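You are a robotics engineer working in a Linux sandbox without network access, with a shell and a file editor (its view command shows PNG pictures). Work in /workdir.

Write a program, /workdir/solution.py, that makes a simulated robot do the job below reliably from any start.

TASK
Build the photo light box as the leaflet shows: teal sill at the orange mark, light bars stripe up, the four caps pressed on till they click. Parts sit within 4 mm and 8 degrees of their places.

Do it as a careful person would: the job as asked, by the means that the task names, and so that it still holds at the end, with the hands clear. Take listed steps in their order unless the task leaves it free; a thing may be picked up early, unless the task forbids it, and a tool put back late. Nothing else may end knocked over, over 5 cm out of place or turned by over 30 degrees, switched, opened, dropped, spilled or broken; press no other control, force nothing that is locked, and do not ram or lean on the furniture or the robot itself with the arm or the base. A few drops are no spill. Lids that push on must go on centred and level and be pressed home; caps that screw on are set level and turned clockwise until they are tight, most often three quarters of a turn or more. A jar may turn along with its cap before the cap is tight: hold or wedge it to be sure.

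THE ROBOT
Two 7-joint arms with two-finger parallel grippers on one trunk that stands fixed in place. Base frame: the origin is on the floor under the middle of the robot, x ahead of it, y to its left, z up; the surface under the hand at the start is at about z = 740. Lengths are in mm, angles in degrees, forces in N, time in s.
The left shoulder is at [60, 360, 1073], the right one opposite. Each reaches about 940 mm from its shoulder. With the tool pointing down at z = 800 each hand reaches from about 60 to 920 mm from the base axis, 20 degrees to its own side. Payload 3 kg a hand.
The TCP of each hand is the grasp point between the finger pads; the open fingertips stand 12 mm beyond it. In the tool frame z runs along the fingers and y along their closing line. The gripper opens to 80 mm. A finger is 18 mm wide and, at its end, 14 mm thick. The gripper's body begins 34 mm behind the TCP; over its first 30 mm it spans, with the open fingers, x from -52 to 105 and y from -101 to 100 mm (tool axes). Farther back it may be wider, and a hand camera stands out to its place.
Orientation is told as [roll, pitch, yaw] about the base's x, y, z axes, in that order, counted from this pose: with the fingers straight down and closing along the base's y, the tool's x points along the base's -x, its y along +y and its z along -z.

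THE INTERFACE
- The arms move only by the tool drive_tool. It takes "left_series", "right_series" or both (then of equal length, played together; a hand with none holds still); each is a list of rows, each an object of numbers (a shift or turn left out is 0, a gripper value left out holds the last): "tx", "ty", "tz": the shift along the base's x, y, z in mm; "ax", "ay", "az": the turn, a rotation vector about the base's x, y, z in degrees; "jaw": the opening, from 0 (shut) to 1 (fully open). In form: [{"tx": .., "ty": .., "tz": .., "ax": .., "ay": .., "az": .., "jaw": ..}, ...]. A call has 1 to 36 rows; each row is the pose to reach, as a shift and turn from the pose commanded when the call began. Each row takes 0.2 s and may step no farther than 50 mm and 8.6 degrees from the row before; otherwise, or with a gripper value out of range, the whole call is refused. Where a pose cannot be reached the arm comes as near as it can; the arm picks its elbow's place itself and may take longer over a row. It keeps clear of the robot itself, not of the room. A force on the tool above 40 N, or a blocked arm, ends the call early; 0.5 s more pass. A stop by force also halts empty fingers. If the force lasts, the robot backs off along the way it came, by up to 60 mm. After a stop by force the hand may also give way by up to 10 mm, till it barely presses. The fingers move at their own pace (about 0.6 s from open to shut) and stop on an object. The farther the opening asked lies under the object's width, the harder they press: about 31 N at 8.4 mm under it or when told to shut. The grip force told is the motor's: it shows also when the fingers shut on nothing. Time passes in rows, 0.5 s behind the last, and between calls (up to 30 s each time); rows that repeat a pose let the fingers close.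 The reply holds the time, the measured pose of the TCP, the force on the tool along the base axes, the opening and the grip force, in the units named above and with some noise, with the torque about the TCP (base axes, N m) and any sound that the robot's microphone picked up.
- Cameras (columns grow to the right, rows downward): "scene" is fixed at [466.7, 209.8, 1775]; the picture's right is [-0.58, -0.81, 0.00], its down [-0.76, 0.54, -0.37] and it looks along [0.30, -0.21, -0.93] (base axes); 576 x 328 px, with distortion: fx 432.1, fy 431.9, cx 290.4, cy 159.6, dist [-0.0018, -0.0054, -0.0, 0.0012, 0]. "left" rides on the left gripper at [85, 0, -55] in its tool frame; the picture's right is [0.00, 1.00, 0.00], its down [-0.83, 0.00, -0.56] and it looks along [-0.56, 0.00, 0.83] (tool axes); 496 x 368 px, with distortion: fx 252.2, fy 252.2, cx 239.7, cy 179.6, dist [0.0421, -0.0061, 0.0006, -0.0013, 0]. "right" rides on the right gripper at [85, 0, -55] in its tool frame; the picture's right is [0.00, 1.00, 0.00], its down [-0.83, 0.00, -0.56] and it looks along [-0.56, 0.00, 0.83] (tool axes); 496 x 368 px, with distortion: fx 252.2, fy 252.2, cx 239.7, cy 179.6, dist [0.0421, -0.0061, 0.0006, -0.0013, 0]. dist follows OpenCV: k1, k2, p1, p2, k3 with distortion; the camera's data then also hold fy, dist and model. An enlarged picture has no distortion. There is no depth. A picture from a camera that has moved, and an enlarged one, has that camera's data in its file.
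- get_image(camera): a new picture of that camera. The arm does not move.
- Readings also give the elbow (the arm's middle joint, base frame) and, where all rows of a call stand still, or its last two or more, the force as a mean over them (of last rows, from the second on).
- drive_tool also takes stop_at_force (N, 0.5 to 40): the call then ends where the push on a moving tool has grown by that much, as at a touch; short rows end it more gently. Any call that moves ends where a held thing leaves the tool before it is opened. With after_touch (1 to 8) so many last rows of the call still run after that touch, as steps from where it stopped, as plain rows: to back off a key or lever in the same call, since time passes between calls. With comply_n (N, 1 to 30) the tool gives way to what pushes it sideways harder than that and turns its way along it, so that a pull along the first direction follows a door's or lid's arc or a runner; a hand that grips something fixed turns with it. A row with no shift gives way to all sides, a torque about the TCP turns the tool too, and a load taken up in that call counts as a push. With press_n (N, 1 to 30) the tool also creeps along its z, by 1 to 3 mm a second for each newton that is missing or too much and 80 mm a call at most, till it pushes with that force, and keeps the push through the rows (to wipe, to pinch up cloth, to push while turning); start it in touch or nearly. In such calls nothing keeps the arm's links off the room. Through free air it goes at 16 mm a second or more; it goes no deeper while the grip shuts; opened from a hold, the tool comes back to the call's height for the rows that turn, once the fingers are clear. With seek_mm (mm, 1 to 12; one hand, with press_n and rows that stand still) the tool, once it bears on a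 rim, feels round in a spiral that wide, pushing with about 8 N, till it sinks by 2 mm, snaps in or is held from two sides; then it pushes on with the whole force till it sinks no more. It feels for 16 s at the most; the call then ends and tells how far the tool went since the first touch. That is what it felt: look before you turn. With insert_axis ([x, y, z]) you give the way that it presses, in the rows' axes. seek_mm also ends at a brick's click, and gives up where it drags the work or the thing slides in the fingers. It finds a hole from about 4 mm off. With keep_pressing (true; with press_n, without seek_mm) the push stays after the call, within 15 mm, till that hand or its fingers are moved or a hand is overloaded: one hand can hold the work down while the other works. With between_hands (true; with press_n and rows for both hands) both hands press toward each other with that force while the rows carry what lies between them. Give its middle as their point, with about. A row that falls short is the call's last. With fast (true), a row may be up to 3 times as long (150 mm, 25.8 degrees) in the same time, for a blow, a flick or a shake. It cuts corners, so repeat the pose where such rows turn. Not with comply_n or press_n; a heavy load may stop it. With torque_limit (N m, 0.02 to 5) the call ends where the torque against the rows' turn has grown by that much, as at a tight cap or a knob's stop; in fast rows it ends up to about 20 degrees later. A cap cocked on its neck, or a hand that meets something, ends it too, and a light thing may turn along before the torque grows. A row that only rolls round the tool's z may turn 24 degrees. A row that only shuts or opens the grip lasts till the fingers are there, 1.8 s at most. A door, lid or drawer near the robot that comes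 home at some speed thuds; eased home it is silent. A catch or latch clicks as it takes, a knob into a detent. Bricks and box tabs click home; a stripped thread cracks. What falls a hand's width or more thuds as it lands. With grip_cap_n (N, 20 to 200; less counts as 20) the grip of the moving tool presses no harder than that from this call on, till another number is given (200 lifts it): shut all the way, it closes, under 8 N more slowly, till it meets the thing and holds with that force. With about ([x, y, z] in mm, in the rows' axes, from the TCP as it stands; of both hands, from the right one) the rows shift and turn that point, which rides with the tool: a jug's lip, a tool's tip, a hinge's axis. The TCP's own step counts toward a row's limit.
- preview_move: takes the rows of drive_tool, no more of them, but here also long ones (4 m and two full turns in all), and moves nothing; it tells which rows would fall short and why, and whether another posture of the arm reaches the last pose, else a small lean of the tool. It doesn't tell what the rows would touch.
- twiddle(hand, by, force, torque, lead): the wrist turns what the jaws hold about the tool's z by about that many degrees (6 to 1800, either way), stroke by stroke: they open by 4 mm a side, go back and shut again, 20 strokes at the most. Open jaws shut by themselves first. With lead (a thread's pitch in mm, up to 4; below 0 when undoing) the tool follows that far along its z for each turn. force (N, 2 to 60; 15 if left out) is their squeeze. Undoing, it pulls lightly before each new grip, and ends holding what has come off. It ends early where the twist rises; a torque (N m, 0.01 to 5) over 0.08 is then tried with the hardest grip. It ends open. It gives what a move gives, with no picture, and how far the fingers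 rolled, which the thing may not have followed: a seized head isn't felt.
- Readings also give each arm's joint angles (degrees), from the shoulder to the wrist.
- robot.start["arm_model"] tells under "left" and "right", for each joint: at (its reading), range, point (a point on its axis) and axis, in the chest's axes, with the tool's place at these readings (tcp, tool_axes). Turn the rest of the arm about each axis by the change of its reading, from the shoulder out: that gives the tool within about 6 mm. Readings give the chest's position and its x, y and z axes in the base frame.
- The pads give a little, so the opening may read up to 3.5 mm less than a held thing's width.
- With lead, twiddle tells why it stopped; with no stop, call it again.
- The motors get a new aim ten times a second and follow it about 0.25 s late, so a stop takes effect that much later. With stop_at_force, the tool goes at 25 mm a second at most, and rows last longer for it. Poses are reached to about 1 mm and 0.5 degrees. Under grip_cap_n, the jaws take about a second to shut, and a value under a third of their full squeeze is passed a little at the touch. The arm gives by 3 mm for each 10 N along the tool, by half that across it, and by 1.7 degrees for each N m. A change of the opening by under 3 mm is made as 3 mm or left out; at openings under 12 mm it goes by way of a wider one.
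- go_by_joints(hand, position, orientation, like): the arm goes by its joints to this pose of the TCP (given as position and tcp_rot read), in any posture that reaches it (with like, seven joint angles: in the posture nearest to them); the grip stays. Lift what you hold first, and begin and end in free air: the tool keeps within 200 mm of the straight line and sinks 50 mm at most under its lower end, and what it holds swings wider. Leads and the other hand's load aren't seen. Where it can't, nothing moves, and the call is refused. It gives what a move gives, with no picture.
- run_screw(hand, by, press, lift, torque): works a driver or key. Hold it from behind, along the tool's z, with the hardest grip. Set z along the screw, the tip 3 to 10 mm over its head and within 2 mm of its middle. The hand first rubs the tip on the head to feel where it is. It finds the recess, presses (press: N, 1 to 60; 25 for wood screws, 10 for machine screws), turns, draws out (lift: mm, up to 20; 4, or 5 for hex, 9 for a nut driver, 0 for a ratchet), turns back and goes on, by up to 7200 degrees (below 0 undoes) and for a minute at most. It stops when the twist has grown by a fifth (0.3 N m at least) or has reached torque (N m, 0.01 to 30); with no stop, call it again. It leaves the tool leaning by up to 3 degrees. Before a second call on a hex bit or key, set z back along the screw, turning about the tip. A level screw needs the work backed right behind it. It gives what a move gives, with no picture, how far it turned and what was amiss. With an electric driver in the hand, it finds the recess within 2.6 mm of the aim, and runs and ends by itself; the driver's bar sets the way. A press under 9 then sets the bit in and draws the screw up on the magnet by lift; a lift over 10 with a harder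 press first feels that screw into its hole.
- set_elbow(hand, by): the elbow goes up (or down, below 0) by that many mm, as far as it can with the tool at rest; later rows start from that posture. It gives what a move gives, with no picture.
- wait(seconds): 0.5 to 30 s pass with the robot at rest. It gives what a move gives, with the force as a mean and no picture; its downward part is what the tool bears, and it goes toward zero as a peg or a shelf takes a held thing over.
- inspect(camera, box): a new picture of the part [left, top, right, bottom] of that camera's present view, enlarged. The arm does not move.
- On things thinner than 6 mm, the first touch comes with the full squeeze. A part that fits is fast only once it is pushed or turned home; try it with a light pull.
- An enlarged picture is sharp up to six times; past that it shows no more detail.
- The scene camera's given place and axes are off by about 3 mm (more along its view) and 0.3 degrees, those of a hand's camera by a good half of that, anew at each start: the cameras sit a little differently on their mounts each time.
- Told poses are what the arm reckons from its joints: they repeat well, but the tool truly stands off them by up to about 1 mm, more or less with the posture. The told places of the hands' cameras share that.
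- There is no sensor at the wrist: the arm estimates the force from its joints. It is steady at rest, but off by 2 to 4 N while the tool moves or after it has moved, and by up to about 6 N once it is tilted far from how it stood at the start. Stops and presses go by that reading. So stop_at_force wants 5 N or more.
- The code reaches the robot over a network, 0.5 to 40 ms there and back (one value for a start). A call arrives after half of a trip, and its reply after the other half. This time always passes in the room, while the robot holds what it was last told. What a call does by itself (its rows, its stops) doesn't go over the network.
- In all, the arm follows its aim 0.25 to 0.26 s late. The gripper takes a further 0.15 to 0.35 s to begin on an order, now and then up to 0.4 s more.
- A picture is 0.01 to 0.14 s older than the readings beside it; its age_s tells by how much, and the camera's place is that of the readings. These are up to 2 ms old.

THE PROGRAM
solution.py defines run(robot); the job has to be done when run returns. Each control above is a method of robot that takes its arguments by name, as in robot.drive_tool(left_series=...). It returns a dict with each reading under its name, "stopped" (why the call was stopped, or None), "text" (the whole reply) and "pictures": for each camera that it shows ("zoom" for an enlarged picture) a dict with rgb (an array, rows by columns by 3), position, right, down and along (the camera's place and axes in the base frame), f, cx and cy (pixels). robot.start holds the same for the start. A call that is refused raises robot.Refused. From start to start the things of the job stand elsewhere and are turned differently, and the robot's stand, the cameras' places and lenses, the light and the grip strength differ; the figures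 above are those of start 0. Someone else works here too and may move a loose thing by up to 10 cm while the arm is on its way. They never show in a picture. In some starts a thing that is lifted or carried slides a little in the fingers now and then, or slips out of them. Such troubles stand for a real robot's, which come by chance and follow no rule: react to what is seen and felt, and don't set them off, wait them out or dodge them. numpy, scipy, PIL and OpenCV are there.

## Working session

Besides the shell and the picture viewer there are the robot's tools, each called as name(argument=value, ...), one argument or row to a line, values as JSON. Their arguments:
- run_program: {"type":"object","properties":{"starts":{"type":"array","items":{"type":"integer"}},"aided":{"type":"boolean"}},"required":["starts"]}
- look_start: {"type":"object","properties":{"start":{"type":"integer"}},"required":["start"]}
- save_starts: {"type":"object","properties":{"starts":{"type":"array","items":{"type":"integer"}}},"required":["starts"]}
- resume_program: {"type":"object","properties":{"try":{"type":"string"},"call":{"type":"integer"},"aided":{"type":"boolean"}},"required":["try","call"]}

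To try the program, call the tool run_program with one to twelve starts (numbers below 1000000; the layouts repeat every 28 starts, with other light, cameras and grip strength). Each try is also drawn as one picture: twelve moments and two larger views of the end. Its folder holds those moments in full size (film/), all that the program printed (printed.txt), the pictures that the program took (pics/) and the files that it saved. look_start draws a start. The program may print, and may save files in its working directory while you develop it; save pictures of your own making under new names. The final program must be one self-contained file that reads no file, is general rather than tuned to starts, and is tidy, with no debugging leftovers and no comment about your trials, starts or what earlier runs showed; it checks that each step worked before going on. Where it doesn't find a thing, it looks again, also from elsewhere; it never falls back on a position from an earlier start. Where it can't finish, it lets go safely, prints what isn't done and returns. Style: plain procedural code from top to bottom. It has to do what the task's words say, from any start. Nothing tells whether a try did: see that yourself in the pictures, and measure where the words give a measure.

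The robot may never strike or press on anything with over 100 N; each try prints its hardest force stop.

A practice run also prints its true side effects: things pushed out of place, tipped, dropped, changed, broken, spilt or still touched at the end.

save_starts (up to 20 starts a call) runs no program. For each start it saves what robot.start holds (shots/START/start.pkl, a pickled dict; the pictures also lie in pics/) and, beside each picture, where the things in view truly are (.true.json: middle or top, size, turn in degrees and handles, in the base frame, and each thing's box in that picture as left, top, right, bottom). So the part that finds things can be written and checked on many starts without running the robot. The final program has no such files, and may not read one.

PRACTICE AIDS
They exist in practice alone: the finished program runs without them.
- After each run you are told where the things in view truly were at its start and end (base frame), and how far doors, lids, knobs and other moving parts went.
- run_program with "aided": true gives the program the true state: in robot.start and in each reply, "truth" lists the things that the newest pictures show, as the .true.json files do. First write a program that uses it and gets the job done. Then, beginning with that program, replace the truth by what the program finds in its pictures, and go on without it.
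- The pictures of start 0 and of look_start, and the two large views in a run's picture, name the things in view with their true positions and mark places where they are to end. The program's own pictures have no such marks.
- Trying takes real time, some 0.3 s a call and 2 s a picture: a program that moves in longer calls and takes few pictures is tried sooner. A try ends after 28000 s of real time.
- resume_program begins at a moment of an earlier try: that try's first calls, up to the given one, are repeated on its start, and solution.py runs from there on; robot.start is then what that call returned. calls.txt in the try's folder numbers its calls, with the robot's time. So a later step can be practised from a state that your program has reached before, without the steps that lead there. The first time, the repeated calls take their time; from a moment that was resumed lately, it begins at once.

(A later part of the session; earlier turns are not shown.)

```bash
cd /workdir && cat src/e_look.py src/f_plan.py
```

```text
# ---------------------------------------------------------------- looking

MOUNT = pose((85, 0, -55), (0, -33.82, 0)) @ flat((0, 0, 0), 90)       # a hand's camera in the tool frame
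FINGER_EDGES = np.vstack([rows for s in SIGNS for rows in (
    line((9, s * 9.45, -4.5), (9, s * 9.45, 7.5), 12), line((9, s * 3, 9.5), (9, s * 9.5, 9.5), 6),
    line((-9, s * 3, -5.6), (-9, s * 9, -5.6), 6), line((9, s * 3, -5.6), (9, s * 9, -5.6), 6))])
ON_TABLE = np.array([1.0, 1, 0, 0, 0, 1])


def as_view(picture, hand=None):
    eye = pose(picture["position"])
    eye[:3, :3] = Rotation.from_matrix(np.c_[picture["right"], picture["down"], picture["along"]]).as_matrix()
    view = dict(image=picture["rgb"].astype(np.float32), eye=eye, f=picture["f"], cx=picture["cx"],
                cy=picture["cy"], dist=picture.get("dist"))
    if hand:
        view["tool"] = eye @ inv(MOUNT)
        view["tool"][:3, 3] = S.now[hand + "_position"]
        view["eye"] = view["tool"] @ S.mount[hand]
    return view


def foreseen(hand, T):
    """The view that the hand's camera has at that tool pose."""
    return dict(S.lens[hand], eye=T @ S.mount[hand])


def picture(hand, points=None, margin=0.0):
    """A new picture, enlarged as far as these points and a margin about them allow."""
    view = foreseen(hand, tool(hand))
    size = np.array(view["image"].shape[1::-1])
    low, high = np.zeros(2), size * 1.0
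    if points is not None:
        pixels = project(view, points)
        border = margin * view["f"] / norm(points - view["eye"][:3, 3])[:, None]
        low, high = np.clip((pixels - border).min(0), 0, size), np.clip((pixels + border).max(0), 0, size)
    half = size / 2 * np.clip(((high - low) / size).max(), 1 / 6, 1)
    if half[0] > 0.45 * size[0]:
        return as_view(act("get_image", camera=hand)["pictures"][hand], hand)
    middle = np.clip((low + high) / 2, half, size - half)
    box = [int(v) for v in np.r_[middle - half, middle + half].round()]
    return as_view(act("inspect", camera=hand, box=box)["pictures"]["zoom"], hand)


def cover(hand, T, leave_out=(), with_load=True):
    """All that may hide something from the hand's camera at that tool pose."""
    load = carried() if with_load else []
    return S.holders + part_solids(leave_out) + moved(T, finger_solids(opening(hand)) + load)


def corners(solids):
    signs = np.array([(i, j, k) for i in SIGNS for j in SIGNS for k in SIGNS])
    return np.vstack([put(at, signs * half) for at, half, _ in solids])


def viewpoint(hand, near, points, leave_out=(), slab=None):
    """A tool pose near the given one and turned alike, from which most of the points are to be seen.

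    slab: the pose of a thin plate that must not be seen edge on.
    """
    shifts = np.array([(x, y, z) for x in (0, -30, 30, -60, 60, -100, 100) for y in (0, -30, 30, -60, 60, -100, 100)
                       for z in (0, 25, 50, 90)], float)
    shifts = shifts[np.argsort(norm(shifts), kind="stable")]
    poses = np.array([pose(s) @ near for s in shifts])
    usable = in_reach(hand, poses, 2) & (clearance(hand, poses, opening(hand), carried()) > 10)
    if slab is not None:
        usable &= np.abs((inv(slab) @ poses @ S.mount[hand])[:, 1, 3]) > 25
    best, most = None, -np.inf
    for T, length in zip(poses[usable], norm(shifts[usable])):
        if 1 - length / 400 < most:
            break
        view = foreseen(hand, T)
        seen = inside(view, project(view, points), 18)
        seen[seen] = ~hidden(view["eye"][:3, 3], points[seen], cover(hand, T, leave_out), 1.5)
        if seen.mean() - length / 400 > most:
            best, most = T, seen.mean() - length / 400
    if best is None:
        raise Trouble(f"the {hand} hand has no place to look from")
    return best


def overlook(point, turn=0.0, hand=None):
    """A picture of the table about a point, from well above it."""
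    hand = hand or min(HANDS, key=lambda h: norm(point - S.shoulder[h]))
    away = (point - S.shoulder[hand]) * (1, 1, 0)
    facing = flat(point * (1, 1, 0), np.degrees(np.arctan2(away[1], away[0])) - turn * SIDE[hand])
    travel(hand, drawn_in(hand, facing @ pose((-110, 0, TABLE + 340)) @ DOWN))
    if opening(hand) < 75:
        set_opening(hand, 80)
    rest()
    return hand, picture(hand)


# ---------------------------------------------------------------- finding the things

def colour_mask(view, name):
    image = cv2.GaussianBlur(view["image"], (0, 0), 0.7)
    bright = image[image.min(2) >= np.percentile(image.min(2), 97)].mean(0)
    hue, strength, light = cv2.split(cv2.cvtColor(image * (bright.mean() / bright).astype(np.float32) / 255,
                                                  cv2.COLOR_RGB2HSV))
    light = light / (bright.mean() / 255)
    return dict(base=(hue > 12) & (hue < 36) & (strength > 0.64) & (light > 0.45),
                rail=(hue > 188) & (hue < 232) & (strength > 0.36) & (light > 0.6 - 0.45 * (strength - 0.36)),
                bar=(hue > 43) & (hue < 70) & (strength > 0.42) & (light > 0.45),
                sill=(hue > 160) & (hue < 192) & (strength > 0.45),
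                cap=((hue < 9) | (hue > 340)) & (strength > 0.45) & (light > 0.2),
                plinth=(hue > 212) & (hue < 250) & (strength > 0.4) & (light < 0.65),
                roof=(strength < 0.14) & (light > 0.66))[name].astype(np.uint8)


def on_plane(view, pixels, z):
    lens = np.array([[view["f"], 0, view["cx"]], [0, view["f"], view["cy"]], [0, 0, 1]])
    dist = None if view["dist"] is None else np.array(view["dist"], float)
    rays = cv2.undistortPoints(np.array(pixels, float).reshape(-1, 1, 2), lens, dist)[:, 0]
    rays = np.c_[rays, np.ones(len(rays))] @ view["eye"][:3, :3].T
    return view["eye"][:3, 3] + rays * ((z - view["eye"][2, 3]) / np.minimum(rays[:, 2:], -1e-3))


# The patch of colour that gives a part away: its height on the part and the ranges of its length and width.
PATCHES = dict(base=(DECK, (85, 120), (3, 45)), rail=(8, (150, 195), (14, 42)), bar=(10, (66, 95), (2, 14)),
               sill=(20, (115, 170), (1, 50)), cap=(9, (12, 36), (9, 27)), plinth=(22, (36, 68), (32, 60)),
               roof=(8, (150, 190), (108, 145)))
TILTS = dict(plinth=15, roof=3)         # how such a part leans where it lies over a tray's edge


def patches(view, name):
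    """Rough poses for the parts of a kind, from the patches of their colour."""
    height, lengths, widths = PATCHES[name]
    found = []
    for contour in cv2.findContours(colour_mask(view, name), cv2.RETR_LIST, cv2.CHAIN_APPROX_NONE)[0]:
        if len(contour) >= 10:
            points = on_plane(view, contour, KINDS[name].rest + height)[:, :2]
            middle, (length, width), yaw = cv2.minAreaRect(points.astype(np.float32))
            if width > length:
                length, width, yaw = width, length, yaw + 90
            if lengths[0] < length < lengths[1] and widths[0] < width < widths[1]:
                at = flat((*middle, KINDS[name].rest), yaw)
                if name == "base":
                    found += [at @ flat((0, s * (87 + width / 2), 0), s * 90) for s in SIGNS]
                else:
                    found.append(at)
    return found


def sightings(hand, view, name):
    """The poses at which the picture shows parts of a kind, the clearest first."""
    found = []
    for guess in patches(view, name):
        if hidden(view["eye"][:3, 3], guess[None, :3, 3], S.leaflet, 0)[0]:
            continue
        close = picture(hand, corners(moved(guess, KINDS[name].solids)), 15)
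        fingers = moved(view["tool"], finger_solids(opening(hand)))
        top = pose(PATCHES[name][0] * UP)
        search = np.array([8, 8, 0, 0, 0, 4 * (KINDS[name].turns < 24)])
        at, support, _ = fit([close], KINDS[name].outline, guess, search + (0, 0, 2, 0, 0, 0), fingers, search)
        for yaw in range(0, 360, 45) if name in TILTS and support < 0.82 else ():
            tilted = guess @ top @ pose(-2 * UP, put(flat((0, 0, 0), yaw), (TILTS[name], 0, 0))) @ inv(top)
            search = np.array([5, 5, 2, TILTS[name] / 3, TILTS[name] / 3, search[5]])
            other, better, _ = fit([close], KINDS[name].outline, tilted, search, fingers, search, top)
            if better > support:
                at, support = other, better
        if support > 0.5 and all(norm(at[:2, 3] - other[:2, 3]) > 12 for _, other in found):
            found.append((support, at))
    return [at for _, at in sorted(found, key=lambda f: -f[0])]


def tray_outline(name):
    (x0, x1), (y0, y1) = TRAYS[name]["x"], TRAYS[name]["y"]
    return fixed([rectangle((x1 - x0) / 2 - 6, (y1 - y0) / 2 - 6, 0, (40, 40), 6, ((x0 + x1) / 2, (y0 + y1) / 2))])


def find_tray(hand, view, name):
    """A tray's pose, from the two parts in its first rests and from its rim."""
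    beams = sorted(sightings(hand, view, name)[:2], key=lambda at: norm(at[:2, 3]))
    guesses = []
    for at in beams:
        at = flat((*at[:2, 3], FELT), yaw_of(at) + 90)
        at = at if at[:2, 0] @ at[:2, 3] > 0 else at @ flat((0, 0, 0), 180)
        guesses += [at @ pose((-x, -y, 0)) for _, x, y in TRAYS[name]["holds"][:2]]
    agreed = [a for a in guesses[:2] for b in guesses[2:] if norm(a[:3, 3] - b[:3, 3]) < 12]
    fits = [fit([view], tray_outline(name), guess, 2 * ON_TABLE, moved(view["tool"], finger_solids(80)), 3 * ON_TABLE)
            for guess in agreed or guesses]
    tray, support, _ = max(fits, key=lambda f: f[1], default=(None, 0, None))
    return tray if agreed or support > 0.55 else None


def add_part(name, at):
    part = SimpleNamespace(kind=name, at=at, in_hand=None, place=None)
    S.parts.append(part)
    return part


def add_tray(name, tray):
    """Enters a tray, its holders and the parts to be expected in them."""
    S.trays[name] = tray
    S.furniture += moved(tray, [block(TRAYS[name]["x"], TRAYS[name]["y"], (-8, 0.5))])
    for held, x, y in TRAYS[name]["holds"]:
        at = tray @ flat((x, y, 0), 90)
        S.holders += moved(at, holder_solids(held))
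        S.furniture += moved(at, holder_solids(held))
        add_part(held, raised(at, KINDS[held].rest - FELT))


def loose(name):
    return [part for part in S.parts if part.kind == name and part.place is None]


def tray_middle(name):
    return put(S.trays[name], (np.mean(TRAYS[name]["x"]), np.mean(TRAYS[name]["y"]), 0))


def note_loose_parts(hand, view):
    for name, count in (("plinth", 1), ("cap", 4), ("roof", 1)):
        if sum(part.kind == name for part in S.parts) < count:
            for at in sightings(hand, view, name):
                known = [part for part in S.parts if part.kind == name]
                if len(known) < count and all(norm(part.at[:2, 3] - at[:2, 3]) > 14 for part in known):
                    add_part(name, at)


def survey():
    """Finds the base and the two trays, and from them where the leaflet stands."""
    for bearing in (20, -20, 50, -50, 0, 35, -35, 70, -70):
        hand, view = overlook(put(flat((0, 0, TABLE), bearing), (760, 0, 0)))
        for name in TRAYS:
            tray = None if name in S.trays else find_tray(hand, view, name)
            if tray is not None:
                S.trays[name] = tray
        for at in sightings(hand, view, "base")[:1] if S.base is None else ():
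            S.base = add_part("base", at)
        if S.base and len(S.trays) == 2:
            break
    else:
        raise Trouble("the base and the two trays were not all found")
    forward = unit(sum(tray[:3, 0] for tray in S.trays.values()))
    S.bench = flat((0, 0, TABLE), np.degrees(np.arctan2(forward[1], forward[0])))
    rims = put(inv(S.bench), corners([solid for name, tray in S.trays.items() for solid in moved(
        tray, [block(TRAYS[name]["x"], TRAYS[name]["y"], 0)])]))
    S.front = rims[:, 0].min()
    leaflet = S.bench @ pose((rims[:, 0].max() + 10, 0, 0), (0, 28, 0))
    S.furniture += moved(leaflet, [block((0, 100), 900, (0, 340))])
    S.leaflet = moved(leaflet, [block((50, 100), 900, (0, 340))])


def take_stock():
    """Looks at each tray once more, for its exact place and for the parts that lie loose on it."""
    for name, wanted in (("rail", {"plinth": 1}), ("bar", {"cap": 4, "roof": 1})):
        for turn in (0, 90, 45):
            hand, view = overlook(tray_middle(name), turn)
            if turn == 0:
                tray = find_tray(hand, view, name)
                add_tray(name, S.trays[name] if tray is None else tray)
            note_loose_parts(hand, view)
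            if all(len(loose(n)) == count for n, count in wanted.items()):
                break


def calibrate(hand):
    """Finds how the hand's camera sits, from its own fingers and from the base seen from three sides."""
    looks = []
    away = S.base.at[:3, 3] - S.shoulder[hand]
    for turn in (160, 80, 0):
        facing = flat(S.base.at[:3, 3], np.degrees(np.arctan2(away[1], away[0])) - turn * SIDE[hand])
        travel(hand, drawn_in(hand, facing @ pose((-35, 0, 255)) @ DOWN))
        set_opening(hand, 80)
        view = picture(hand, corners(moved(S.base.at, [block(95, 95, (DECK, DECK))])), 6)
        at, support, _ = fit([view], KINDS["base"].outline, S.base.at, (8, 8, 6, 0.5, 0.5, 3),
                             cover(hand, view["tool"], [S.base]), (10, 10, 5, 0, 0, 2))
        if support < 0.5 or any(norm(at[:2, 3] - T[:2, 3]) > 16 for _, _, T, _ in looks):
            raise Trouble("the base is not where it was")
        looks.append((view, KINDS["base"].outline, at, cover(hand, view["tool"], [S.base])))
    rows = FINGER_EDGES + np.sign(FINGER_EDGES) * (0, opening(hand) / 2, 0, 0, 0, 0)
    views = [picture(hand, put(tool(hand), rows[s * rows[:, 1] > 0, :3]), 8) for s in SIGNS]
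    at, support, _ = fit(views, fixed([rows]), views[0]["tool"], (4, 4, 4, 0.4, 0.4, 0.4), (), (5, 5, 5, 0, 0, 0))
    looks += [(view, fixed([rows]), at, ()) for view in views if support > 0.4]
    matches = []
    for index, (view, outline, at, hiding) in enumerate(looks):
        points = edge_points(view, outline, at, hiding)
        offset, clear = nearest_edges(points, 0.4)
        matches.append((view, points["rows"], points["pixels"] + offset[:, None] * points["across"], points["across"],
                        np.sqrt(clear) / max(points["scale"] / 4, 1), index < 3))

    def misfit(x):
        base = flat((*looks[2][2][:2, 3], TABLE), yaw_of(looks[2][2])) @ pose(x[6:9], x[9:12])
        errors = [x / np.r_[3, 3, 3, 0.3, 0.3, 0.3, 9, 9, 1.5, 0.2, 0.2, 3, np.full(9, 0.2)]]
        for index, (view, rows, pixels, across, weight, on_base) in enumerate(matches):
            at = pose(x[12 + 3 * index:15 + 3 * index]) @ base if on_base else view["tool"]
            seen = project(dict(view, eye=view["tool"] @ MOUNT @ pose(x[:3], x[3:6])), put(at, rows[:, :3]))
            error = dot(seen - pixels, across)[:, 0] * weight
            errors.append(error / np.sqrt(1 + np.abs(error)))
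        return np.concatenate(errors), base

    x = least_squares(lambda x: misfit(x)[0], np.zeros(21)).x
    S.mount[hand] = MOUNT @ pose(x[:3], x[3:6])
    base = misfit(x)[1]
    S.base.at = flat(base[:3, 3], yaw_of(base))
    return x, support


# ---------------------------------------------------------------- choosing a hand and a grip

# How far above its place a part first meets something.
ENTRY = dict(base=0, plinth=12, post=SOCKET_DEPTH, backdrop=POST_TOP - DECK, diffuser=POST_TOP - DECK,
             sill=POST_TOP - DECK, rail=27.5, bar=19.5, cap=9.5, roof=15)


def open_width(name):
    return KINDS[name].width + (16 if name in SLABS else 14)


def hover_height(name):
    return ENTRY[name] + (36 if name in SLABS else 25)


def grip_of(way, skew=0):
    """The tool's pose in the frame of the part that it holds."""
    return way.pads @ pose(turn=(skew, 0, 0)) @ pose(turn=(0, way.lean, 0)) @ DOWN @ pose(-PAD * UP)


def ways_to_hold(hand, name):
    """The ways to hold a part: where the pads sit, how the tool leans and what that costs in sureness."""
    tall = name in SLABS or name == "post"
    ways = []
    for lean in (0, -10, 10, -20, 20, -30, 30, -40, 40):
        dip = 9.5 * np.sin(np.radians(abs(lean))) - 8.8 * (1 - np.cos(np.radians(lean)))
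        for along in (0, -15, 15, -30, 30, -45, 45) if name in SLABS + BEAMS else (0,):
            for higher in (0, 4) if name in SLABS else (0,) if tall or name in BEAMS else (dip,):
                for yaw in range(0, 180, 30) if name == "roof" else (0,):
                    ways.append(SimpleNamespace(
                        pads=flat((along, 0, KINDS[name].grip_height + higher), yaw), lean=lean,
                        cost=(lean / (20 if tall else 12)) ** 2 + (along / 30) ** 2 + higher / 4 * tall))
    tools = np.array([grip_of(way) for way in ways])
    room = gaps(tools[:, None] @ np.array([s[0] for s in PALM]), np.array([s[1] for s in PALM]), KINDS[name].solids)
    for way, T in zip(ways, tools):
        view = foreseen(hand, T)
        way.cost += 3 * (not inside(view, project(view, KINDS[name].tips), 12).any())
    return [way for way, gap in zip(ways, room) if gap > 2]


def strain(hand, tools, heights):
    """What it costs the arm to stand at these heights above these tool poses."""
    cost = np.zeros(len(tools))
    for height in heights:
        span, twist, _, _ = posture(hand, raised(tools, height))
        here = (np.maximum(span - STRETCH_LIMIT + 30, 0) / 20) ** 2 + (np.maximum(np.abs(twist) - 135, 0) / 15) ** 2
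        here += 0.002 * np.abs(twist - 45 * SIDE[hand])
        cost = np.maximum(cost, np.where((span < STRETCH_LIMIT) & (np.abs(twist) < TWIST_LIMIT - 4), here, np.inf))
    return cost


def crowding(hand, part, tools, heights):
    """What it costs to come so near to other things with open fingers."""
    gap = np.min([clearance(hand, raised(tools, h + 4), open_width(part.kind), leave_out=[part]) for h in heights], 0)
    return np.where(gap > 3, (np.maximum(12 - gap, 0) / 4) ** 2, np.inf)


def best_turns(hand, part, at, ways, heights, skews=(0,), falls=(0,)):
    """For each way to hold the part at that pose: the least cost, and the turn, skew and fall that give it."""
    turns = KINDS[part.kind].turns
    options = [(flat((0, 0, 0), 360 * k / turns), skew) for k in range(turns) for skew in skews]
    tools = np.array([at @ turn @ grip_of(way, skew) for way in ways for turn, skew in options])
    base = np.tile([(skew / 5) ** 2 for _, skew in options], len(ways)) + strain(hand, tools, heights)
    costs = np.full((len(tools), len(falls)), np.inf)
    usable = np.isfinite(base)
    for column, fall in enumerate(falls if usable.any() else ()):
        costs[usable, column] = base[usable] + fall / 3 + crowding(
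            hand, part, tools[usable], {max(h, fall) for h in heights})
    costs = costs.reshape(len(ways), -1)
    return costs.min(1), [options[i // len(falls)] + (falls[i % len(falls)],) for i in costs.argmin(1)]


def plan_for(hand, part, place):
    """The best way for that hand to bring the part to a place on the base."""
    name = part.kind
    ways = ways_to_hold(hand, name)
    skews = (0, -4, 4, -8, 8, -12, 12, -16, 16) if name in SLABS else (0,)
    falls = (0, 5, 10, 15, 20, 25, 30, 40, 50, 65, 80) if name == "sill" else (0,)
    top = hover_height(name)
    pick_cost, picks = best_turns(hand, part, part.at, ways, (0, 30, 60), skews)
    place_cost, places = best_turns(hand, part, S.base.at @ place, ways, (0, top / 2, top), falls=falls)
    cost = np.array([way.cost for way in ways]) + pick_cost + place_cost
    best = cost.argmin()
    return SimpleNamespace(cost=cost[best], hand=hand, part=part, way=ways[best], pick_turn=picks[best][0],
                           skew=picks[best][1], place=place @ places[best][0], fall=places[best][2])


def choose(parts, place):
    plan = min((plan_for(hand, part, place) for hand in S.hands for part in parts), key=lambda plan: plan.cost)
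    if not np.isfinite(plan.cost):
        raise Trouble(f"no hand can bring the {parts[0].kind} to its place")
    return plan
```

```bash
cd /workdir && cat src/g_build.py src/h_run.py dev/hooks.py dev/x5.py dev/build.sh
```

```text
# ---------------------------------------------------------------- measuring a part from close by

def landmarks(part):
    """A few points on the part that a picture of it should show."""
    if part.kind == "post" and part.place is not None:
        return put(part.at, corners([block(9, 9, (SHOULDER - 15, SHOULDER)), block(4, 4, (POST_LENGTH,) * 2)]))
    return put(part.at, corners(KINDS[part.kind].solids))


def measure(hand, part, spread, search, points=None):
    """The part's pose from a new picture, and the share of its edges that agree."""
    view = picture(hand, landmarks(part) if points is None else points, 4 + max(search[:3]))
    pivot = pose((0 if part.kind in SLABS else KINDS[part.kind].grip_height) * UP)
    return fit([view], KINDS[part.kind].outline, part.at, spread, cover(hand, view["tool"], [part]), search, pivot)[:2]


def measure_in_hand(hand):
    """Finds how the held part sits between the pads, whether as it was taken or after a slide."""
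    part, kind = S.held, KINDS[S.held.kind]
    views = [picture(hand, corners(moved(tool(hand), carried())), 9)]
    if part.kind in SLABS:
        near = max(kind.tips, key=lambda tip: put(part.in_hand, tip)[0])
        views.append(picture(hand, put(tool(hand) @ part.in_hand, [near, near + 2 * kind.solids[0][1][2] * UP]), 7))
    T = views[0]["tool"]
    fingers, pivot = moved(T, finger_solids(opening(hand))), inv(part.in_hand) @ pose(PAD * UP)
    pivot = pose(pivot[:3, 3], (0, 0, yaw_of(pivot)))
    spin = 1.5 if part.kind == "roof" else 0.3
    snug = (0.3, 0.3, 0.3, 0.4, 0.4, spin)
    at, support, _ = fit(views, kind.outline, T @ part.in_hand, snug, fingers, snug, pivot)
    slid, better, _ = fit(views, kind.outline, T @ part.in_hand, (0.4, 0.4, 3, 0.4, 3, spin), fingers,
                          (0.5, 0.4, 8, 0.4, 5, spin), pivot)
    if better > support + 0.1:
        at, support = slid, better
    part.in_hand = inv(T) @ at
    return support


def squared_up(in_hand, name):
    """How a part that stands so between the open pads will sit once they have shut on it."""
    pads = pose(PAD * UP)
    across = np.array([0.0, 1, 0]) @ in_hand[:3, :3]
    flat_side = unit(across * (1, 1, 0) if KINDS[name].turns == 24 or name == "roof" else across * (0, 1, 0))
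    turn = np.degrees(np.cross(in_hand[:3, :3] @ flat_side, (0, 1, 0)))
    in_hand = pads @ pose(turn=turn) @ inv(pads) @ in_hand
    return pose((0, -put(in_hand, KINDS[name].grip_height * UP)[1], 0)) @ in_hand


# ---------------------------------------------------------------- taking a part

def loose_spread(name):
    """How far a loose part may lie from where it is thought to be."""
    if name in SLABS:
        return np.array([6, 4, 0.4, 4.5, 0.2, 1.5])
    tilt, height = dict(plinth=(6, 3), roof=(3, 3)).get(name, (0.2, 0.4))
    return np.array([6, 6, height, tilt, tilt, 1.5 * (KINDS[name].turns < 24)])


def fetch(plan):
    """Looks at the part from close by, takes it and lifts it clear."""
    hand, part = plan.hand, plan.part
    part.at = part.at @ plan.pick_turn
    if part.kind not in TILTS:
        part.at[2, 3] = KINDS[part.kind].rest + S.base.at[2, 3] - TABLE
    reach = grip_of(plan.way, plan.skew)
    if S.busy == hand and twisted(hand):
        park()
    set_opening(hand, open_width(part.kind))
    stand = raised(part.at @ reach, 60)
    travel(hand, viewpoint(hand, stand, landmarks(part), [part], part.at if part.kind in SLABS else None))
    at, support = measure(hand, part, loose_spread(part.kind), loose_spread(part.kind))
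    if support < 0.4:
        raise Trouble(f"the {part.kind} is not where it was")
    part.at = at
    goal = part.at @ reach
    follow(hand, [raised(goal, 45), raised(goal, 20)], 20)
    align(hand, raised(goal, 20), [PAD * UP], 0.6)
    if shift(hand, goal[:3, 3] - tool(hand)[:3, 3], 4, stop_at_force=10):
        raise Trouble(f"the fingers met something on the way to the {part.kind}")
    at, support = measure(hand, part, loose_spread(part.kind) / 6, loose_spread(part.kind) / 6)
    if support < 0.3:
        raise Trouble(f"the {part.kind} is not between the fingers")
    set_opening(hand, 0)
    part.in_hand = squared_up(inv(tool(hand)) @ part.at, part.kind)
    S.held = part
    if not holding(hand, 0.3 * abs(plan.skew)):
        raise Trouble(f"the fingers did not get the {part.kind}")
    if shift(hand, 30 * unit(part.at[:3, 2] + UP), 4, stop_at_force=25):
        raise Trouble(f"the {part.kind} does not come free")
    measure_in_hand(hand)


def let_go(hand):
    part, S.held = S.held, None
    part.at = tool(hand) @ part.in_hand
    set_opening(hand, open_width(part.kind))


# ---------------------------------------------------------------- the base

def working_spot():
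    """Where between the trays both hands reach the base well."""
    room = part_solids([S.base]) + [solid for name, tray in S.trays.items()
                                    for solid in moved(tray, [block(TRAYS[name]["x"], TRAYS[name]["y"], (-8, 20))])]
    spots = [S.base.at] + [pose(S.bench[:3, :3] @ (x, y, 0)) @ S.base.at
                           for x in range(-130, 1, 5) for y in range(-60, 61, 5)]
    best, least = S.base.at, np.inf
    for at in spots:
        way = np.array([[pose(t * (at - S.base.at)[:3, 3] + 16 * UP) @ S.base.at] for t in (0.3, 0.6, 1)])
        cost = 0.02 * norm(at[:3, 3] - S.base.at[:3, 3]) ** 2
        for name, weight in (("rail", 2), ("bar", 1)):
            shoulder = min(S.shoulder.values(), key=lambda s: norm(tray_middle(name) - s))
            cost += weight * max(norm(at[:2, 3] - shoulder[:2]) - 690, 0) ** 2
        if cost < least and (at is S.base.at or gaps(way, np.array([[95.0, 95, 16]]), room).min() > 12 and put(
                inv(S.bench) @ at, corners([block(95, 95, 0)]))[:, 0].min() > S.front - 20):
            best, least = at, cost
    return best


def find_base(hand, points=None, search=(6, 6, 0, 0, 0, 3)):
    at, support = measure(hand, S.base, (2, 2, 0.1, 0.1, 0.1, 0.5), search, points)
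    if support < 0.4:
        raise Trouble("the base is not where it was")
    S.base.at = flat((*at[:2, 3], S.base.at[2, 3]), yaw_of(at))


def draw_base_near():
    """Slides the base by its peg to where both hands can work on it."""
    spot = working_spot()
    if norm(spot[:3, 3] - S.base.at[:3, 3]) < 15:
        return
    hand = min(HANDS, key=lambda h: norm(S.base.at[:3, 3] - S.shoulder[h]))
    away = S.base.at[:3, 3] - S.shoulder[hand]
    ways = [way for way in ways_to_hold(hand, "base")]
    facing = flat((0, 0, 0), np.degrees(np.arctan2(away[1], away[0])) - yaw_of(S.base.at))
    tools = np.array([facing @ grip_of(way) for way in ways])
    cost = strain(hand, S.base.at @ tools, (0, 60)) + crowding(hand, S.base, S.base.at @ tools, (0,))
    reach = tools[(cost + [way.cost for way in ways]).argmin()]
    set_opening(hand, 26)
    travel(hand, raised(S.base.at @ reach, 90))
    find_base(hand)
    goal = S.base.at @ reach
    follow(hand, [raised(goal, 20)], 20)
    align(hand, raised(goal, 20), [PAD * UP], 0.6)
    if shift(hand, goal[:3, 3] - tool(hand)[:3, 3], 3, stop_at_force=10):
        raise Trouble("the fingers met something on the way to the peg")
    set_opening(hand, 0)
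    if opening(hand) < 5:
        set_opening(hand, 26)
        raise Trouble("the base is not where it was")
    start = tool(hand)[:3, 3]
    shift(hand, (spot[:3, 3] - S.base.at[:3, 3]) * (1, 1, 0), 5, stop_at_force=22)
    S.base.at = pose((tool(hand)[:3, 3] - start) * (1, 1, 0)) @ S.base.at
    set_opening(hand, 26)
    shift(hand, 120 * UP, 25)
    rest()
    find_base(hand, search=(6, 6, 0, 0, 0, 10))


# ---------------------------------------------------------------- putting a part in its place

def posts_at(name, place):
    """The posts that a part meets at that place."""
    tips = put(place, KINDS[name].tips)[:, :2]
    posts = [part for part in S.parts if part.kind == "post" and part.place is not None]
    return [min(posts, key=lambda post: norm(post.place[:2, 3] - tip)) for tip in tips]


def find_place(hand, name, place, hover):
    """Looks at what the part is to meet and gives its place in the room."""
    if name in ("plinth", "post"):
        spot = S.base.at @ pose((*place[:2, 3], DECK))
        size = 22 if name == "post" else 95
        travel(hand, viewpoint(hand, hover, put(spot, rectangle(size / 2, size / 2, 0, (3, 3), 0)[:, :3]), [S.base]))
        rest()
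        find_base(hand, put(spot, corners([block(size + 15, size + 15, 0)])))
        return S.base.at @ place
    if name == "roof":
        posts = [part for part in S.parts if part.kind == "post"]
    else:
        posts = posts_at(name, place)
        travel(hand, viewpoint(hand, hover, np.vstack([landmarks(post) for post in posts]), posts))
        rest()
        for post in posts:
            at, support = measure(hand, post, (2, 2, 0.4, 0.5, 0.5, 1), (4, 4, 0, 0, 0, 0))
            if support < 0.3:
                raise Trouble("a post is not where it was")
            post.at = at
    seen = np.array([put(post.at, SHOULDER * UP) for post in posts])
    meant = np.array([put(S.base.at @ post.place, SHOULDER * UP) for post in posts])
    turn = 0.0
    if len(posts) > 1:
        a, b = meant - meant.mean(0), seen - seen.mean(0)
        turn = np.degrees(np.arctan2(np.cross(a, b)[:, 2].sum(), dot(a, b).sum()))
    return flat(seen.mean(0) * (1, 1, 0), turn) @ pose(-meant.mean(0) * (1, 1, 0)) @ S.base.at @ place


def lower(hand, depth, force):
    """Goes straight down by that much, slowly at both ends; tells whether something stopped it."""
    start = tool(hand)
    slow = np.arange(1, min(depth, 9), 1.0)
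    end = np.arange(depth, max(depth - 7, slow.max(initial=0)), -1.0)[::-1]
    depths = np.r_[slow, np.arange(slow.max(initial=0) + 4, end.min(initial=depth), 4.0), end]
    return drive(hand, [raised(start, -d) for d in depths], stop_at_force=force)


def height_over(hand, target):
    return put(inv(target) @ tool(hand) @ S.held.in_hand, KINDS[S.held.kind].tips)[:, 2].mean()


def press_cap(hand):
    """Pushes on till the cap is heard to snap."""
    before = S.now[hand + "_force"][2]
    for _ in range(14):
        if "snap" in S.heard or "click" in S.heard:
            return True
        if S.now[hand + "_force"][2] - min(before, 0) > 28 or drive(hand, [raised(tool(hand), -1.5)] * 2):
            break
    return False


def seat(plan):
    hand, part, name = plan.hand, plan.part, plan.part.kind
    hover = raised(S.base.at @ plan.place, hover_height(name)) @ inv(part.in_hand)
    target = find_place(hand, name, plan.place, hover)
    travel(hand, raised(target, hover_height(name)) @ inv(part.in_hand))
    measure_in_hand(hand)
    tips = put(part.in_hand, KINDS[name].tips)
    if name in SLABS:
        align(hand, raised(target, hover_height(name) - 4) @ inv(part.in_hand), tips, 0.5)
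        lower(hand, hover_height(name) - 8 - ENTRY[name], 7)
    align(hand, raised(target, ENTRY[name] + 4) @ inv(part.in_hand), tips, 0.3)
    print("   aligned", put(inv(target) @ tool(hand), tips).ravel(), turn_of(inv(target) @ tool(hand) @ part.in_hand))
    S.heard = ""
    for force in (8, 13):
        lower(hand, height_over(hand, target) + (0 if plan.fall else 3) - plan.fall, force)
        print("   lowered", put(inv(target) @ tool(hand), tips).ravel(), S.now[hand + "_force"])
        if not plan.fall + 2.5 < height_over(hand, target) < ENTRY[name] - 3:
            break
    if height_over(hand, target) > plan.fall + 3.5:
        picture(hand, put(tool(hand), tips), 25)
        shift(hand, (hover_height(name) - height_over(hand, target)) * UP, 8)
        raise Trouble(f"the {name} did not go in")
    if name == "cap" and not press_cap(hand):
        print("   NO SNAP")
    let_go(hand)
    part.place = plan.place
    part.at = target
    shift(hand, 70 * UP, 15)
    rest()
    measure(hand, part, (2, 2, 2, 1, 1, 1), (2, 2, 4, 1, 1, 1))


def begin(robot):
    S.robot, S.now, S.heard = robot, robot.start, ""
    S.shoulder = {h: np.add(robot.start["chest position"], robot.start["arm_model"][h]["point"][0]) for h in HANDS}
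    S.mount = {hand: MOUNT for hand in HANDS}
    S.lens = {hand: as_view(robot.start["pictures"][hand]) for hand in HANDS}
    S.parts, S.trays, S.holders, S.leaflet = [], {}, [], []
    S.furniture = [block(2000, 2000, (TABLE - 100, TABLE))]
    S.base = S.held = S.busy = None
    for hand in HANDS:
        S.busy = hand
        park()



# ======== dev hooks
import pickle, time, sys, os, traceback
np.set_printoptions(precision=2, suppress=True, linewidth=200)
DEV=SimpleNamespace(n=0, calls=0, fits=[], save=True)
_fit=fit
_print=print
def print(*a,**k):
    with open('log.txt','a') as f: _print(*a,file=f,**k)
def fit(views, outline, guess, spread, cover=(), search=None, pivot=np.eye(4)):
    T,s,d=_fit(views,outline,guess,spread,cover,search,pivot)
    DEV.n+=1; c=inv(guess@pivot)@T@pivot
    who=sys._getframe(1).f_code.co_name
    print(f'  fit{DEV.n} {who} sup {s:.2f} at {T[:3,3]} d {c[:3,3]} {turn_of(c)}')
    if DEV.save:
        ims=[]
        for v in views:
            im=np.clip(v['image'],0,255).astype(np.uint8).copy()
            p=edge_points(v,outline,T,cover)
            if len(p['pixels']):
                o,cl=nearest_edges(p,0.4); ok=cl*np.exp(-0.5*(o/(1.8*max(0.5,0.12*p['scale'])))**2)>0.4
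                for u,k in zip(p['pixels'],ok): cv2.circle(im,(int(round(u[0]*16)),int(round(u[1]*16))),14,(0,255,0) if k else (255,0,255),-1,cv2.LINE_AA,4)
            ims.append(im)
        cv2.imwrite(f'fit{DEV.n:03d}.jpg',np.hstack([i[:368] for i in ims] if min(len(i) for i in ims)>=368 else [i[:min(len(j) for j in ims)] for i in ims])[...,::-1])
        pickle.dump(dict(views=[dict({k:x for k,x in v.items() if isinstance(k,str)},image=v['image'].astype(np.uint8)) for v in views],guess=guess,spread=spread,cover=cover,search=search,who=who,T=T,held=S.held,part=sys._getframe(1).f_locals.get('part'),piv=pivot,kind=[k for k in KINDS if KINDS[k].outline is outline]),open(f'fit{DEV.n:03d}.pkl','wb')) if DEV.save==2 else None
    return T,s,d
_act=act
def act(name, **a):
    r=_act(name,**a); DEV.calls+=1
    if 'left_position' in r and name not in('inspect','get_image'):
        open('joints.txt','a').write(f"{DEV.calls} {name} "+' '.join(f"{r[h+'_position']} {r[h+'_joint angles']} {r[h+'_force']}" for h in HANDS if h+'_series' in a or a.get('hand')==h)+'\n')
    if r.get('stopped'): print('  STOP',DEV.calls,r['stopped'].split('; the commanded')[0])
    if 'truth' in r and name in('inspect','get_image'):
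        tr=r['truth']; tr=tr['things'] if isinstance(tr,dict) else tr
        open('truth.txt','a').write(f"{DEV.calls} fit{DEV.n+1} t{r.get('time')} held {S.held.kind if S.held else None}: "+'; '.join(f"{t['name']} {t['centre']} {t['yaw']} {t['tilt']}" for t in tr)+'\n')
    for l in r['text'].split('\n'):
        if any(w in l for w in('sound','click','thud','short','heard')): print('  TEXT',DEV.calls,l)
    return r
def checkpoint(tag):
    d={k:v for k,v in vars(S).items() if k not in('robot','now')}
    d['lens']={h:dict(v,image=np.zeros(v['image'].shape,np.uint8)) for h,v in d['lens'].items()}
    pickle.dump(d,open(f'state_{DEV.calls}.pkl','wb')); print('== checkpoint',tag,'call',DEV.calls,'t',S.now['time'])
def restore(robot,path):
    vars(S).update(pickle.load(open(path,'rb'))); S.robot=robot; S.now=robot.start
    DEV.calls=int(path.split('_')[-1][:-4])
    if 'left_position' not in S.now: rest()
def run(robot):
    DEV.save=2
    try: job(robot)
    except Exception as e:
        print(traceback.format_exc()); _print('CRASH',repr(e))
        act('get_image',camera='scene')
        for h in HANDS: act('get_image',camera=h)
def refind(part):
    hand=S.busy
    shift(hand,(TABLE+260-tool(hand)[2,3])*UP,25)
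    for turn in (0,90,45):
        hand,view=overlook(part.at[:3,3],turn)
        for at in sightings(hand,view,part.kind):
            if all(norm(at[:2,3]-p.at[:2,3])>14 for p in S.parts if p is not part and p.kind==part.kind):
                _print('REFOUND',DEV.calls,part.kind,at[:3,3]-part.at[:3,3]); part.at=at; return
    raise Trouble('not found again')
def job(robot):
    begin(robot); survey()
    S.hands=[h for h in HANDS if norm((S.base.at[:3,3]-S.shoulder[h])[:2])<900]
    for h in S.hands: print('CAL',calibrate(h)[0][:6])
    take_stock()
    print([(p.kind,p.at[:3,3].round()) for p in S.parts if p.kind in('cap','roof','plinth','base')])
    print('base',S.base.at[:3,3],yaw_of(S.base.at))
    try: draw_base_near()
    except Trouble as t:
        _print('TROUBLE',DEV.calls,t); z=S.base.at[2,3]; refind(S.base); S.base.at[2,3]=z; draw_base_near()
    print('base',S.base.at[:3,3],yaw_of(S.base.at))
    checkpoint('base')
    for name,places in STEPS:
        for place in sorted(places,key=lambda p:-norm((S.base.at@p)[:2,3])):
            try:
                plan=choose(loose(name),place); print('PLAN',name,plan.hand,round(plan.cost,1),plan.way.lean,plan.way.pads[:3,3],plan.skew,plan.fall)
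                try: fetch(plan)
                except Trouble as t:
                    if S.held or name not in PATCHES: raise
                    _print('TROUBLE',DEV.calls,t); refind(plan.part)
                    plan=choose(loose(name),place); fetch(plan)
                for k in range(3):
                    try: seat(plan); break
                    except Trouble as t:
                        print('TROUBLE',t); _print('TROUBLE',DEV.calls,str(t)[:90])
                        if 'did not go in' not in str(t) or k==2: raise
                checkpoint(name)
            except Trouble as t:
                print('FATAL',t); _print('FATAL',DEV.calls,name,str(t)[:90],tool(plan.hand)[:3,3]); checkpoint('fatal'); act('wait',seconds=2); act('get_image',camera='scene')
                for h in HANDS: act('get_image',camera=h)
                return
    park(); _print('END')
#!/bin/bash
cd /workdir; cat src/*.py > solution.py
for f in "$@"; do cat $f >> solution.py; done
python3 -c "import ast;ast.parse(open('solution.py').read())"
```

View /workdir/start0/pics/000_scene.png

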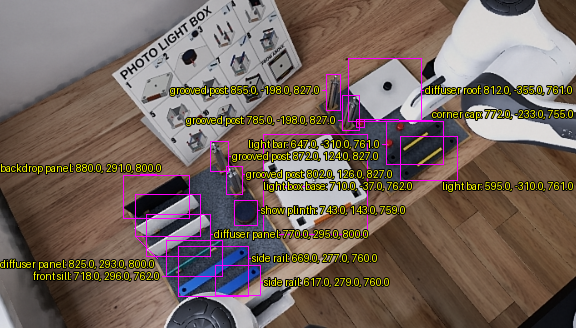

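```bash
cd /workdir && ls runs | tail -40; ls runs/014_start0 | head -30; ls shots | head -40; nproc; free -g
```

```text
002_start0
013_start0
013_start1
013_start2
013_start3
013_start4
013_start5
013_start6
013_start9
014_start0
014_start1
014_start10
014_start11
014_start12
014_start13
014_start14
014_start15
014_start16
014_start4
014_start6
014_start8
calls.txt
film
film.png
fit001.jpg
fit001.pkl
fit002.jpg
fit002.pkl
fit003.jpg
fit003.pkl
fit004.jpg
fit004.pkl
fit005.jpg
fit005.pkl
fit006.jpg
fit006.pkl
fit007.jpg
fit007.pkl
fit008.jpg
fit008.pkl
fit009.jpg
fit009.pkl
fit010.jpg
fit010.pkl
fit011.jpg
fit011.pkl
fit012.jpg
fit012.pkl
fit013.jpg
fit013.pkl
fit014.jpg
0
1
10
11
12
13
14
15
16
17
18
19
2
3
4
5
6
7
8
9
2
               total        used        free      shared  buff/cache   available
Mem:               3           0           2           0           1           3
Swap:              0           0           0
```

View /workdir/runs/014_start0/film.png

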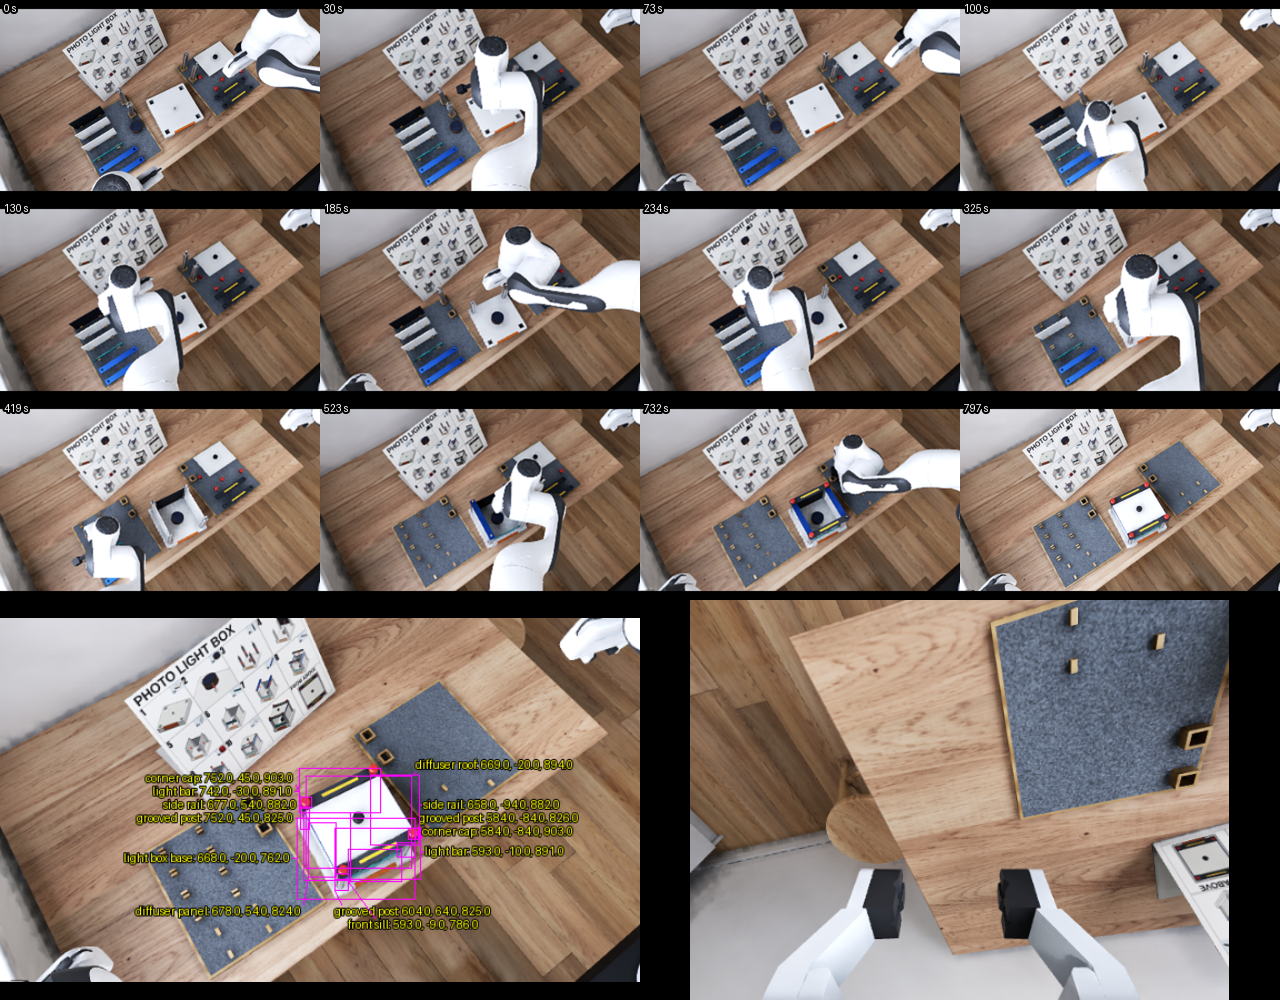

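```bash
cd /workdir && for d in runs/014_*; do echo "== $d"; cat $d/printed.txt | head -8; done; cat dev/errs.py; cat dev/mont.py; cat dev/plan_test.py; du -sh runs; df -h /workdir | tail -1
```

```text
== runs/014_start0
END
== runs/014_start1
TROUBLE 566 the roof did not go in
END
== runs/014_start10
FATAL 78 plinth the plinth does not come free [557.5 235.4 785.2]
== runs/014_start11
TROUBLE 417 the right arm was stopped: stopped in row 8 (right hand): the held thing left the tool; th
FATAL 417 cap the right arm was stopped: stopped in row 8 (right hand): the held thing left the tool; th [ 689.7 -436.8  944.3]
== runs/014_start12
END
== runs/014_start13
END
== runs/014_start14
TROUBLE 232 the left arm was stopped: stopped in row 7 (left hand): the held thing left the tool; the 
FATAL 232 diffuser the left arm was stopped: stopped in row 7 (left hand): the held thing left the tool; the  [ 751.4  323.6 1021. ]
== runs/014_start15
END
== runs/014_start16
FATAL 185 backdrop no hand can bring the backdrop to its place [ 562.5 -153.5  940.8]
== runs/014_start4
TROUBLE 554 the roof did not go in
TROUBLE 569 the roof did not go in
END
== runs/014_start6
TROUBLE 176 the post did not go in
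TROUBLE 188 the post did not go in
TROUBLE 200 the post did not go in
FATAL 200 post the post did not go in [633.6  89.1 936.4]
== runs/014_start8
TROUBLE 274 the left arm was stopped: stopped in row 1 (left hand): the held thing left the tool; the 
FATAL 274 diffuser the left arm was stopped: stopped in row 1 (left hand): the held thing left the tool; the  [848.7 302.9 881. ]
import sys,glob,pickle,re,ast,numpy as np
sys.path.insert(0,'/workdir')
exec(''.join(open(f).read() for f in sorted(glob.glob('/workdir/src/*.py'))))
np.set_printoptions(precision=1,suppress=True,linewidth=200)
NAME=dict(base='light box base',plinth='show plinth',post='grooved post',backdrop='backdrop panel',diffuser='diffuser panel',sill='front sill',rail='side rail',bar='light bar',cap='corner cap',roof='diffuser roof')
CZ=dict(base=22,plinth=11,post=79.5,backdrop=52.5,diffuser=52.5,sill=14,rail=4,bar=5,cap=7,roof=13)
def truths(run):
    out={}
    for l in open(run+'/truth.txt'):
        m=re.match(r'(\d+) fit(\d+) \S+ held (\w+): (.*)',l)
        th=[]
        for t in m[4].split('; '):
            q=re.match(r'(.*) (\[.*\]) (\S+) (\S+)',t)
            if q: th.append((q[1],np.array(ast.literal_eval(q[2])),float(q[3]),float(q[4])))
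        out[int(m[2])]=th
    return out
if __name__=='__main__':
  kinds=sys.argv[1].split(',')
  for run in sys.argv[2:]:
    tr=truths(run); last=None
    for f in sorted(glob.glob(run+'/fit*.pkl')):
        n=int(f[-7:-4]); d=pickle.load(open(f,'rb'))
        last=tr.get(n,last)
        if not d['kind'] or d['who'] not in('measure','measure_in_hand'): continue
        k=d['kind'][0]
        if k not in kinds: continue
        c=put(d['T'],CZ[k]*UP)
        cand=[t for t in last if t[0]==NAME[k]]
        if not cand: continue
        t=min(cand,key=lambda t:norm(t[1]-c))
        if norm(t[1]-c)>20: continue
        T=d['views'][0]['tool']
        print(run[-8:],n,k,d['who'][7:] or '_',' err(tool)',(c-t[1])@T[:3,:3],' true in tool',put(inv(T),t[1]) if d['who']!='measure' else '', 'tilt',t[3],round(np.degrees(np.arccos(min(1,d['T'][2,2]))),1))
import sys
from PIL import Image, ImageDraw
out, cols = sys.argv[1], int(sys.argv[2])
fs = sys.argv[3:]
ims=[Image.open(f).convert('RGB') for f in fs]
w=max(i.size[0] for i in ims); h=max(i.size[1] for i in ims)
W=Image.new('RGB',(w*cols,h*((len(ims)+cols-1)//cols)))
for k,i in enumerate(ims):
    ImageDraw.Draw(i).text((3,3),fs[k].split('/')[-1],fill=(255,0,255))
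    W.paste(i,((k%cols)*w,(k//cols)*h))
W.save(out)
import sys,json,pickle,time
exec(open('/workdir/solution.py').read().split('# ======== dev hooks')[0])
np.set_printoptions(precision=1,suppress=True,linewidth=200)
def things(n):
    out=[]
    for c in('scene','left','right'):
        for t in json.load(open(f'shots/{n}/pics/000_{c}.true.json'))['things']:
            if all(norm(np.subtract(t['centre'],o['centre']))>3 for o in out): out.append(t)
    return out
def setup(n):
    st=pickle.load(open(f'shots/{n}/start.pkl','rb'))
    S.now=dict(st); S.shoulder={h:np.add(st['chest position'],st['arm_model'][h]['point'][0]) for h in HANDS}
    for h in HANDS: S.now[h+'_position']=parking(h)[:3,3]; S.now[h+'_tcp_rot']=[0,0,15*SIDE[h]]
    S.mount={h:MOUNT for h in HANDS}; S.lens={h:as_view(st['pictures'][h]) for h in HANDS}
    S.parts,S.trays,S.holders=[],{},[]; S.furniture=[block(2000,2000,(TABLE-100,TABLE))]; S.base=S.held=S.busy=None
    th=things(n)
    for name,key in(('rail','side rail'),('bar','light bar')):
        b=sorted([t for t in th if t['name']==key],key=lambda t:norm(np.array(t['centre'][:2])))
        b=b[0]; yaw=wrap(b['yaw']+90); yaw=yaw if abs(yaw)<90 else wrap(yaw+180)
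        add_tray(name,flat((*b['centre'][:2],FELT),yaw))
    for t in th:
        k={'light box base':'base','show plinth':'plinth','corner cap':'cap','diffuser roof':'roof'}.get(t['name'])
        if k:
            p=add_part(k,flat((*t['centre'][:2],t['foot_top_z'][0]),t['yaw']+90*(k=='base')))
            if k=='base': S.base=p
    forward=unit(sum(tray[:3,0] for tray in S.trays.values()))
    S.bench=flat((0,0,TABLE),np.degrees(np.arctan2(forward[1],forward[0])))
    rims=put(inv(S.bench),corners([s for name,tray in S.trays.items() for s in moved(tray,[block(TRAYS[name]['x'],TRAYS[name]['y'],0)])]))
    S.front=rims[:,0].min()
    S.furniture+=moved(S.bench@pose((rims[:,0].max()+10,0,0),(0,28,0)),[block((0,100),900,(0,340))])
def drag(limit):
    best=None
    trays=[s for name,tray in S.trays.items() for s in moved(tray,[block(TRAYS[name]['x'],TRAYS[name]['y'],(-8,20))])]+part_solids([S.base])
    hands=[min(HANDS,key=lambda h:norm(tray_middle(n)-S.shoulder[h])) for n in TRAYS]
    for dx in range(-130,1,5):
        for dy in range(-60,61,5):
            if np.hypot(dx,dy)>limit: continue
            at=pose(S.bench[:3,:3]@(dx,dy,0))@S.base.at
            if put(inv(S.bench),corners(moved(at,[block(95,95,0)])))[:,0].min()<S.front-20 and dx<0: continue
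            if gaps((at@pose((0,0,16)))[None,None],np.array([[95,95,16.]]),trays)[0]<10 and (dx or dy): continue
            c=sum(w*max(norm((at[:3,3]-S.shoulder[h])[:2])-690,0)**2 for h,w in zip(hands,(2,1)))+0.02*(dx*dx+dy*dy)
            if best is None or c<best[0]: best=(c,at,dx,dy)
    S.base.at=best[1]; return best[2:]
if __name__=='__main__':
  limit=float(sys.argv[1])
  for n in map(int,sys.argv[2:]):
    setup(n); b0=S.base.at[:2,3].copy(); d=drag(limit); t=time.time(); out=[]
    for name,places in STEPS:
        for place in sorted(places,key=lambda p:-norm((S.base.at@p)[:2,3])):
            if not loose(name): continue
            pl=min((plan_for(h,p,S.base.at@place) for h in HANDS for p in loose(name)),key=lambda p:p.cost)
            if np.isfinite(pl.cost):
                if pl.cost>3.5: out.append(f'{name}:{pl.hand[0]} c{pl.cost:.0f}(p{pl.info[2]:.0f} q{pl.info[3]:.0f}) a{pl.info[0][0]:.0f} l{pl.info[1]:.0f}'+(f' fall{pl.fall}' if pl.fall else ''))
                part=pl.part
            else: out.append(name+':FAIL'); part=loose(name)[0]
            part.at=S.base.at@place; part.place=place
    print(n,b0,d,f'{time.time()-t:.1f}s',' | '.join(out),flush=True)
2.7G	runs
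/dev/vda        252G  4.1G   78G   5% /
```

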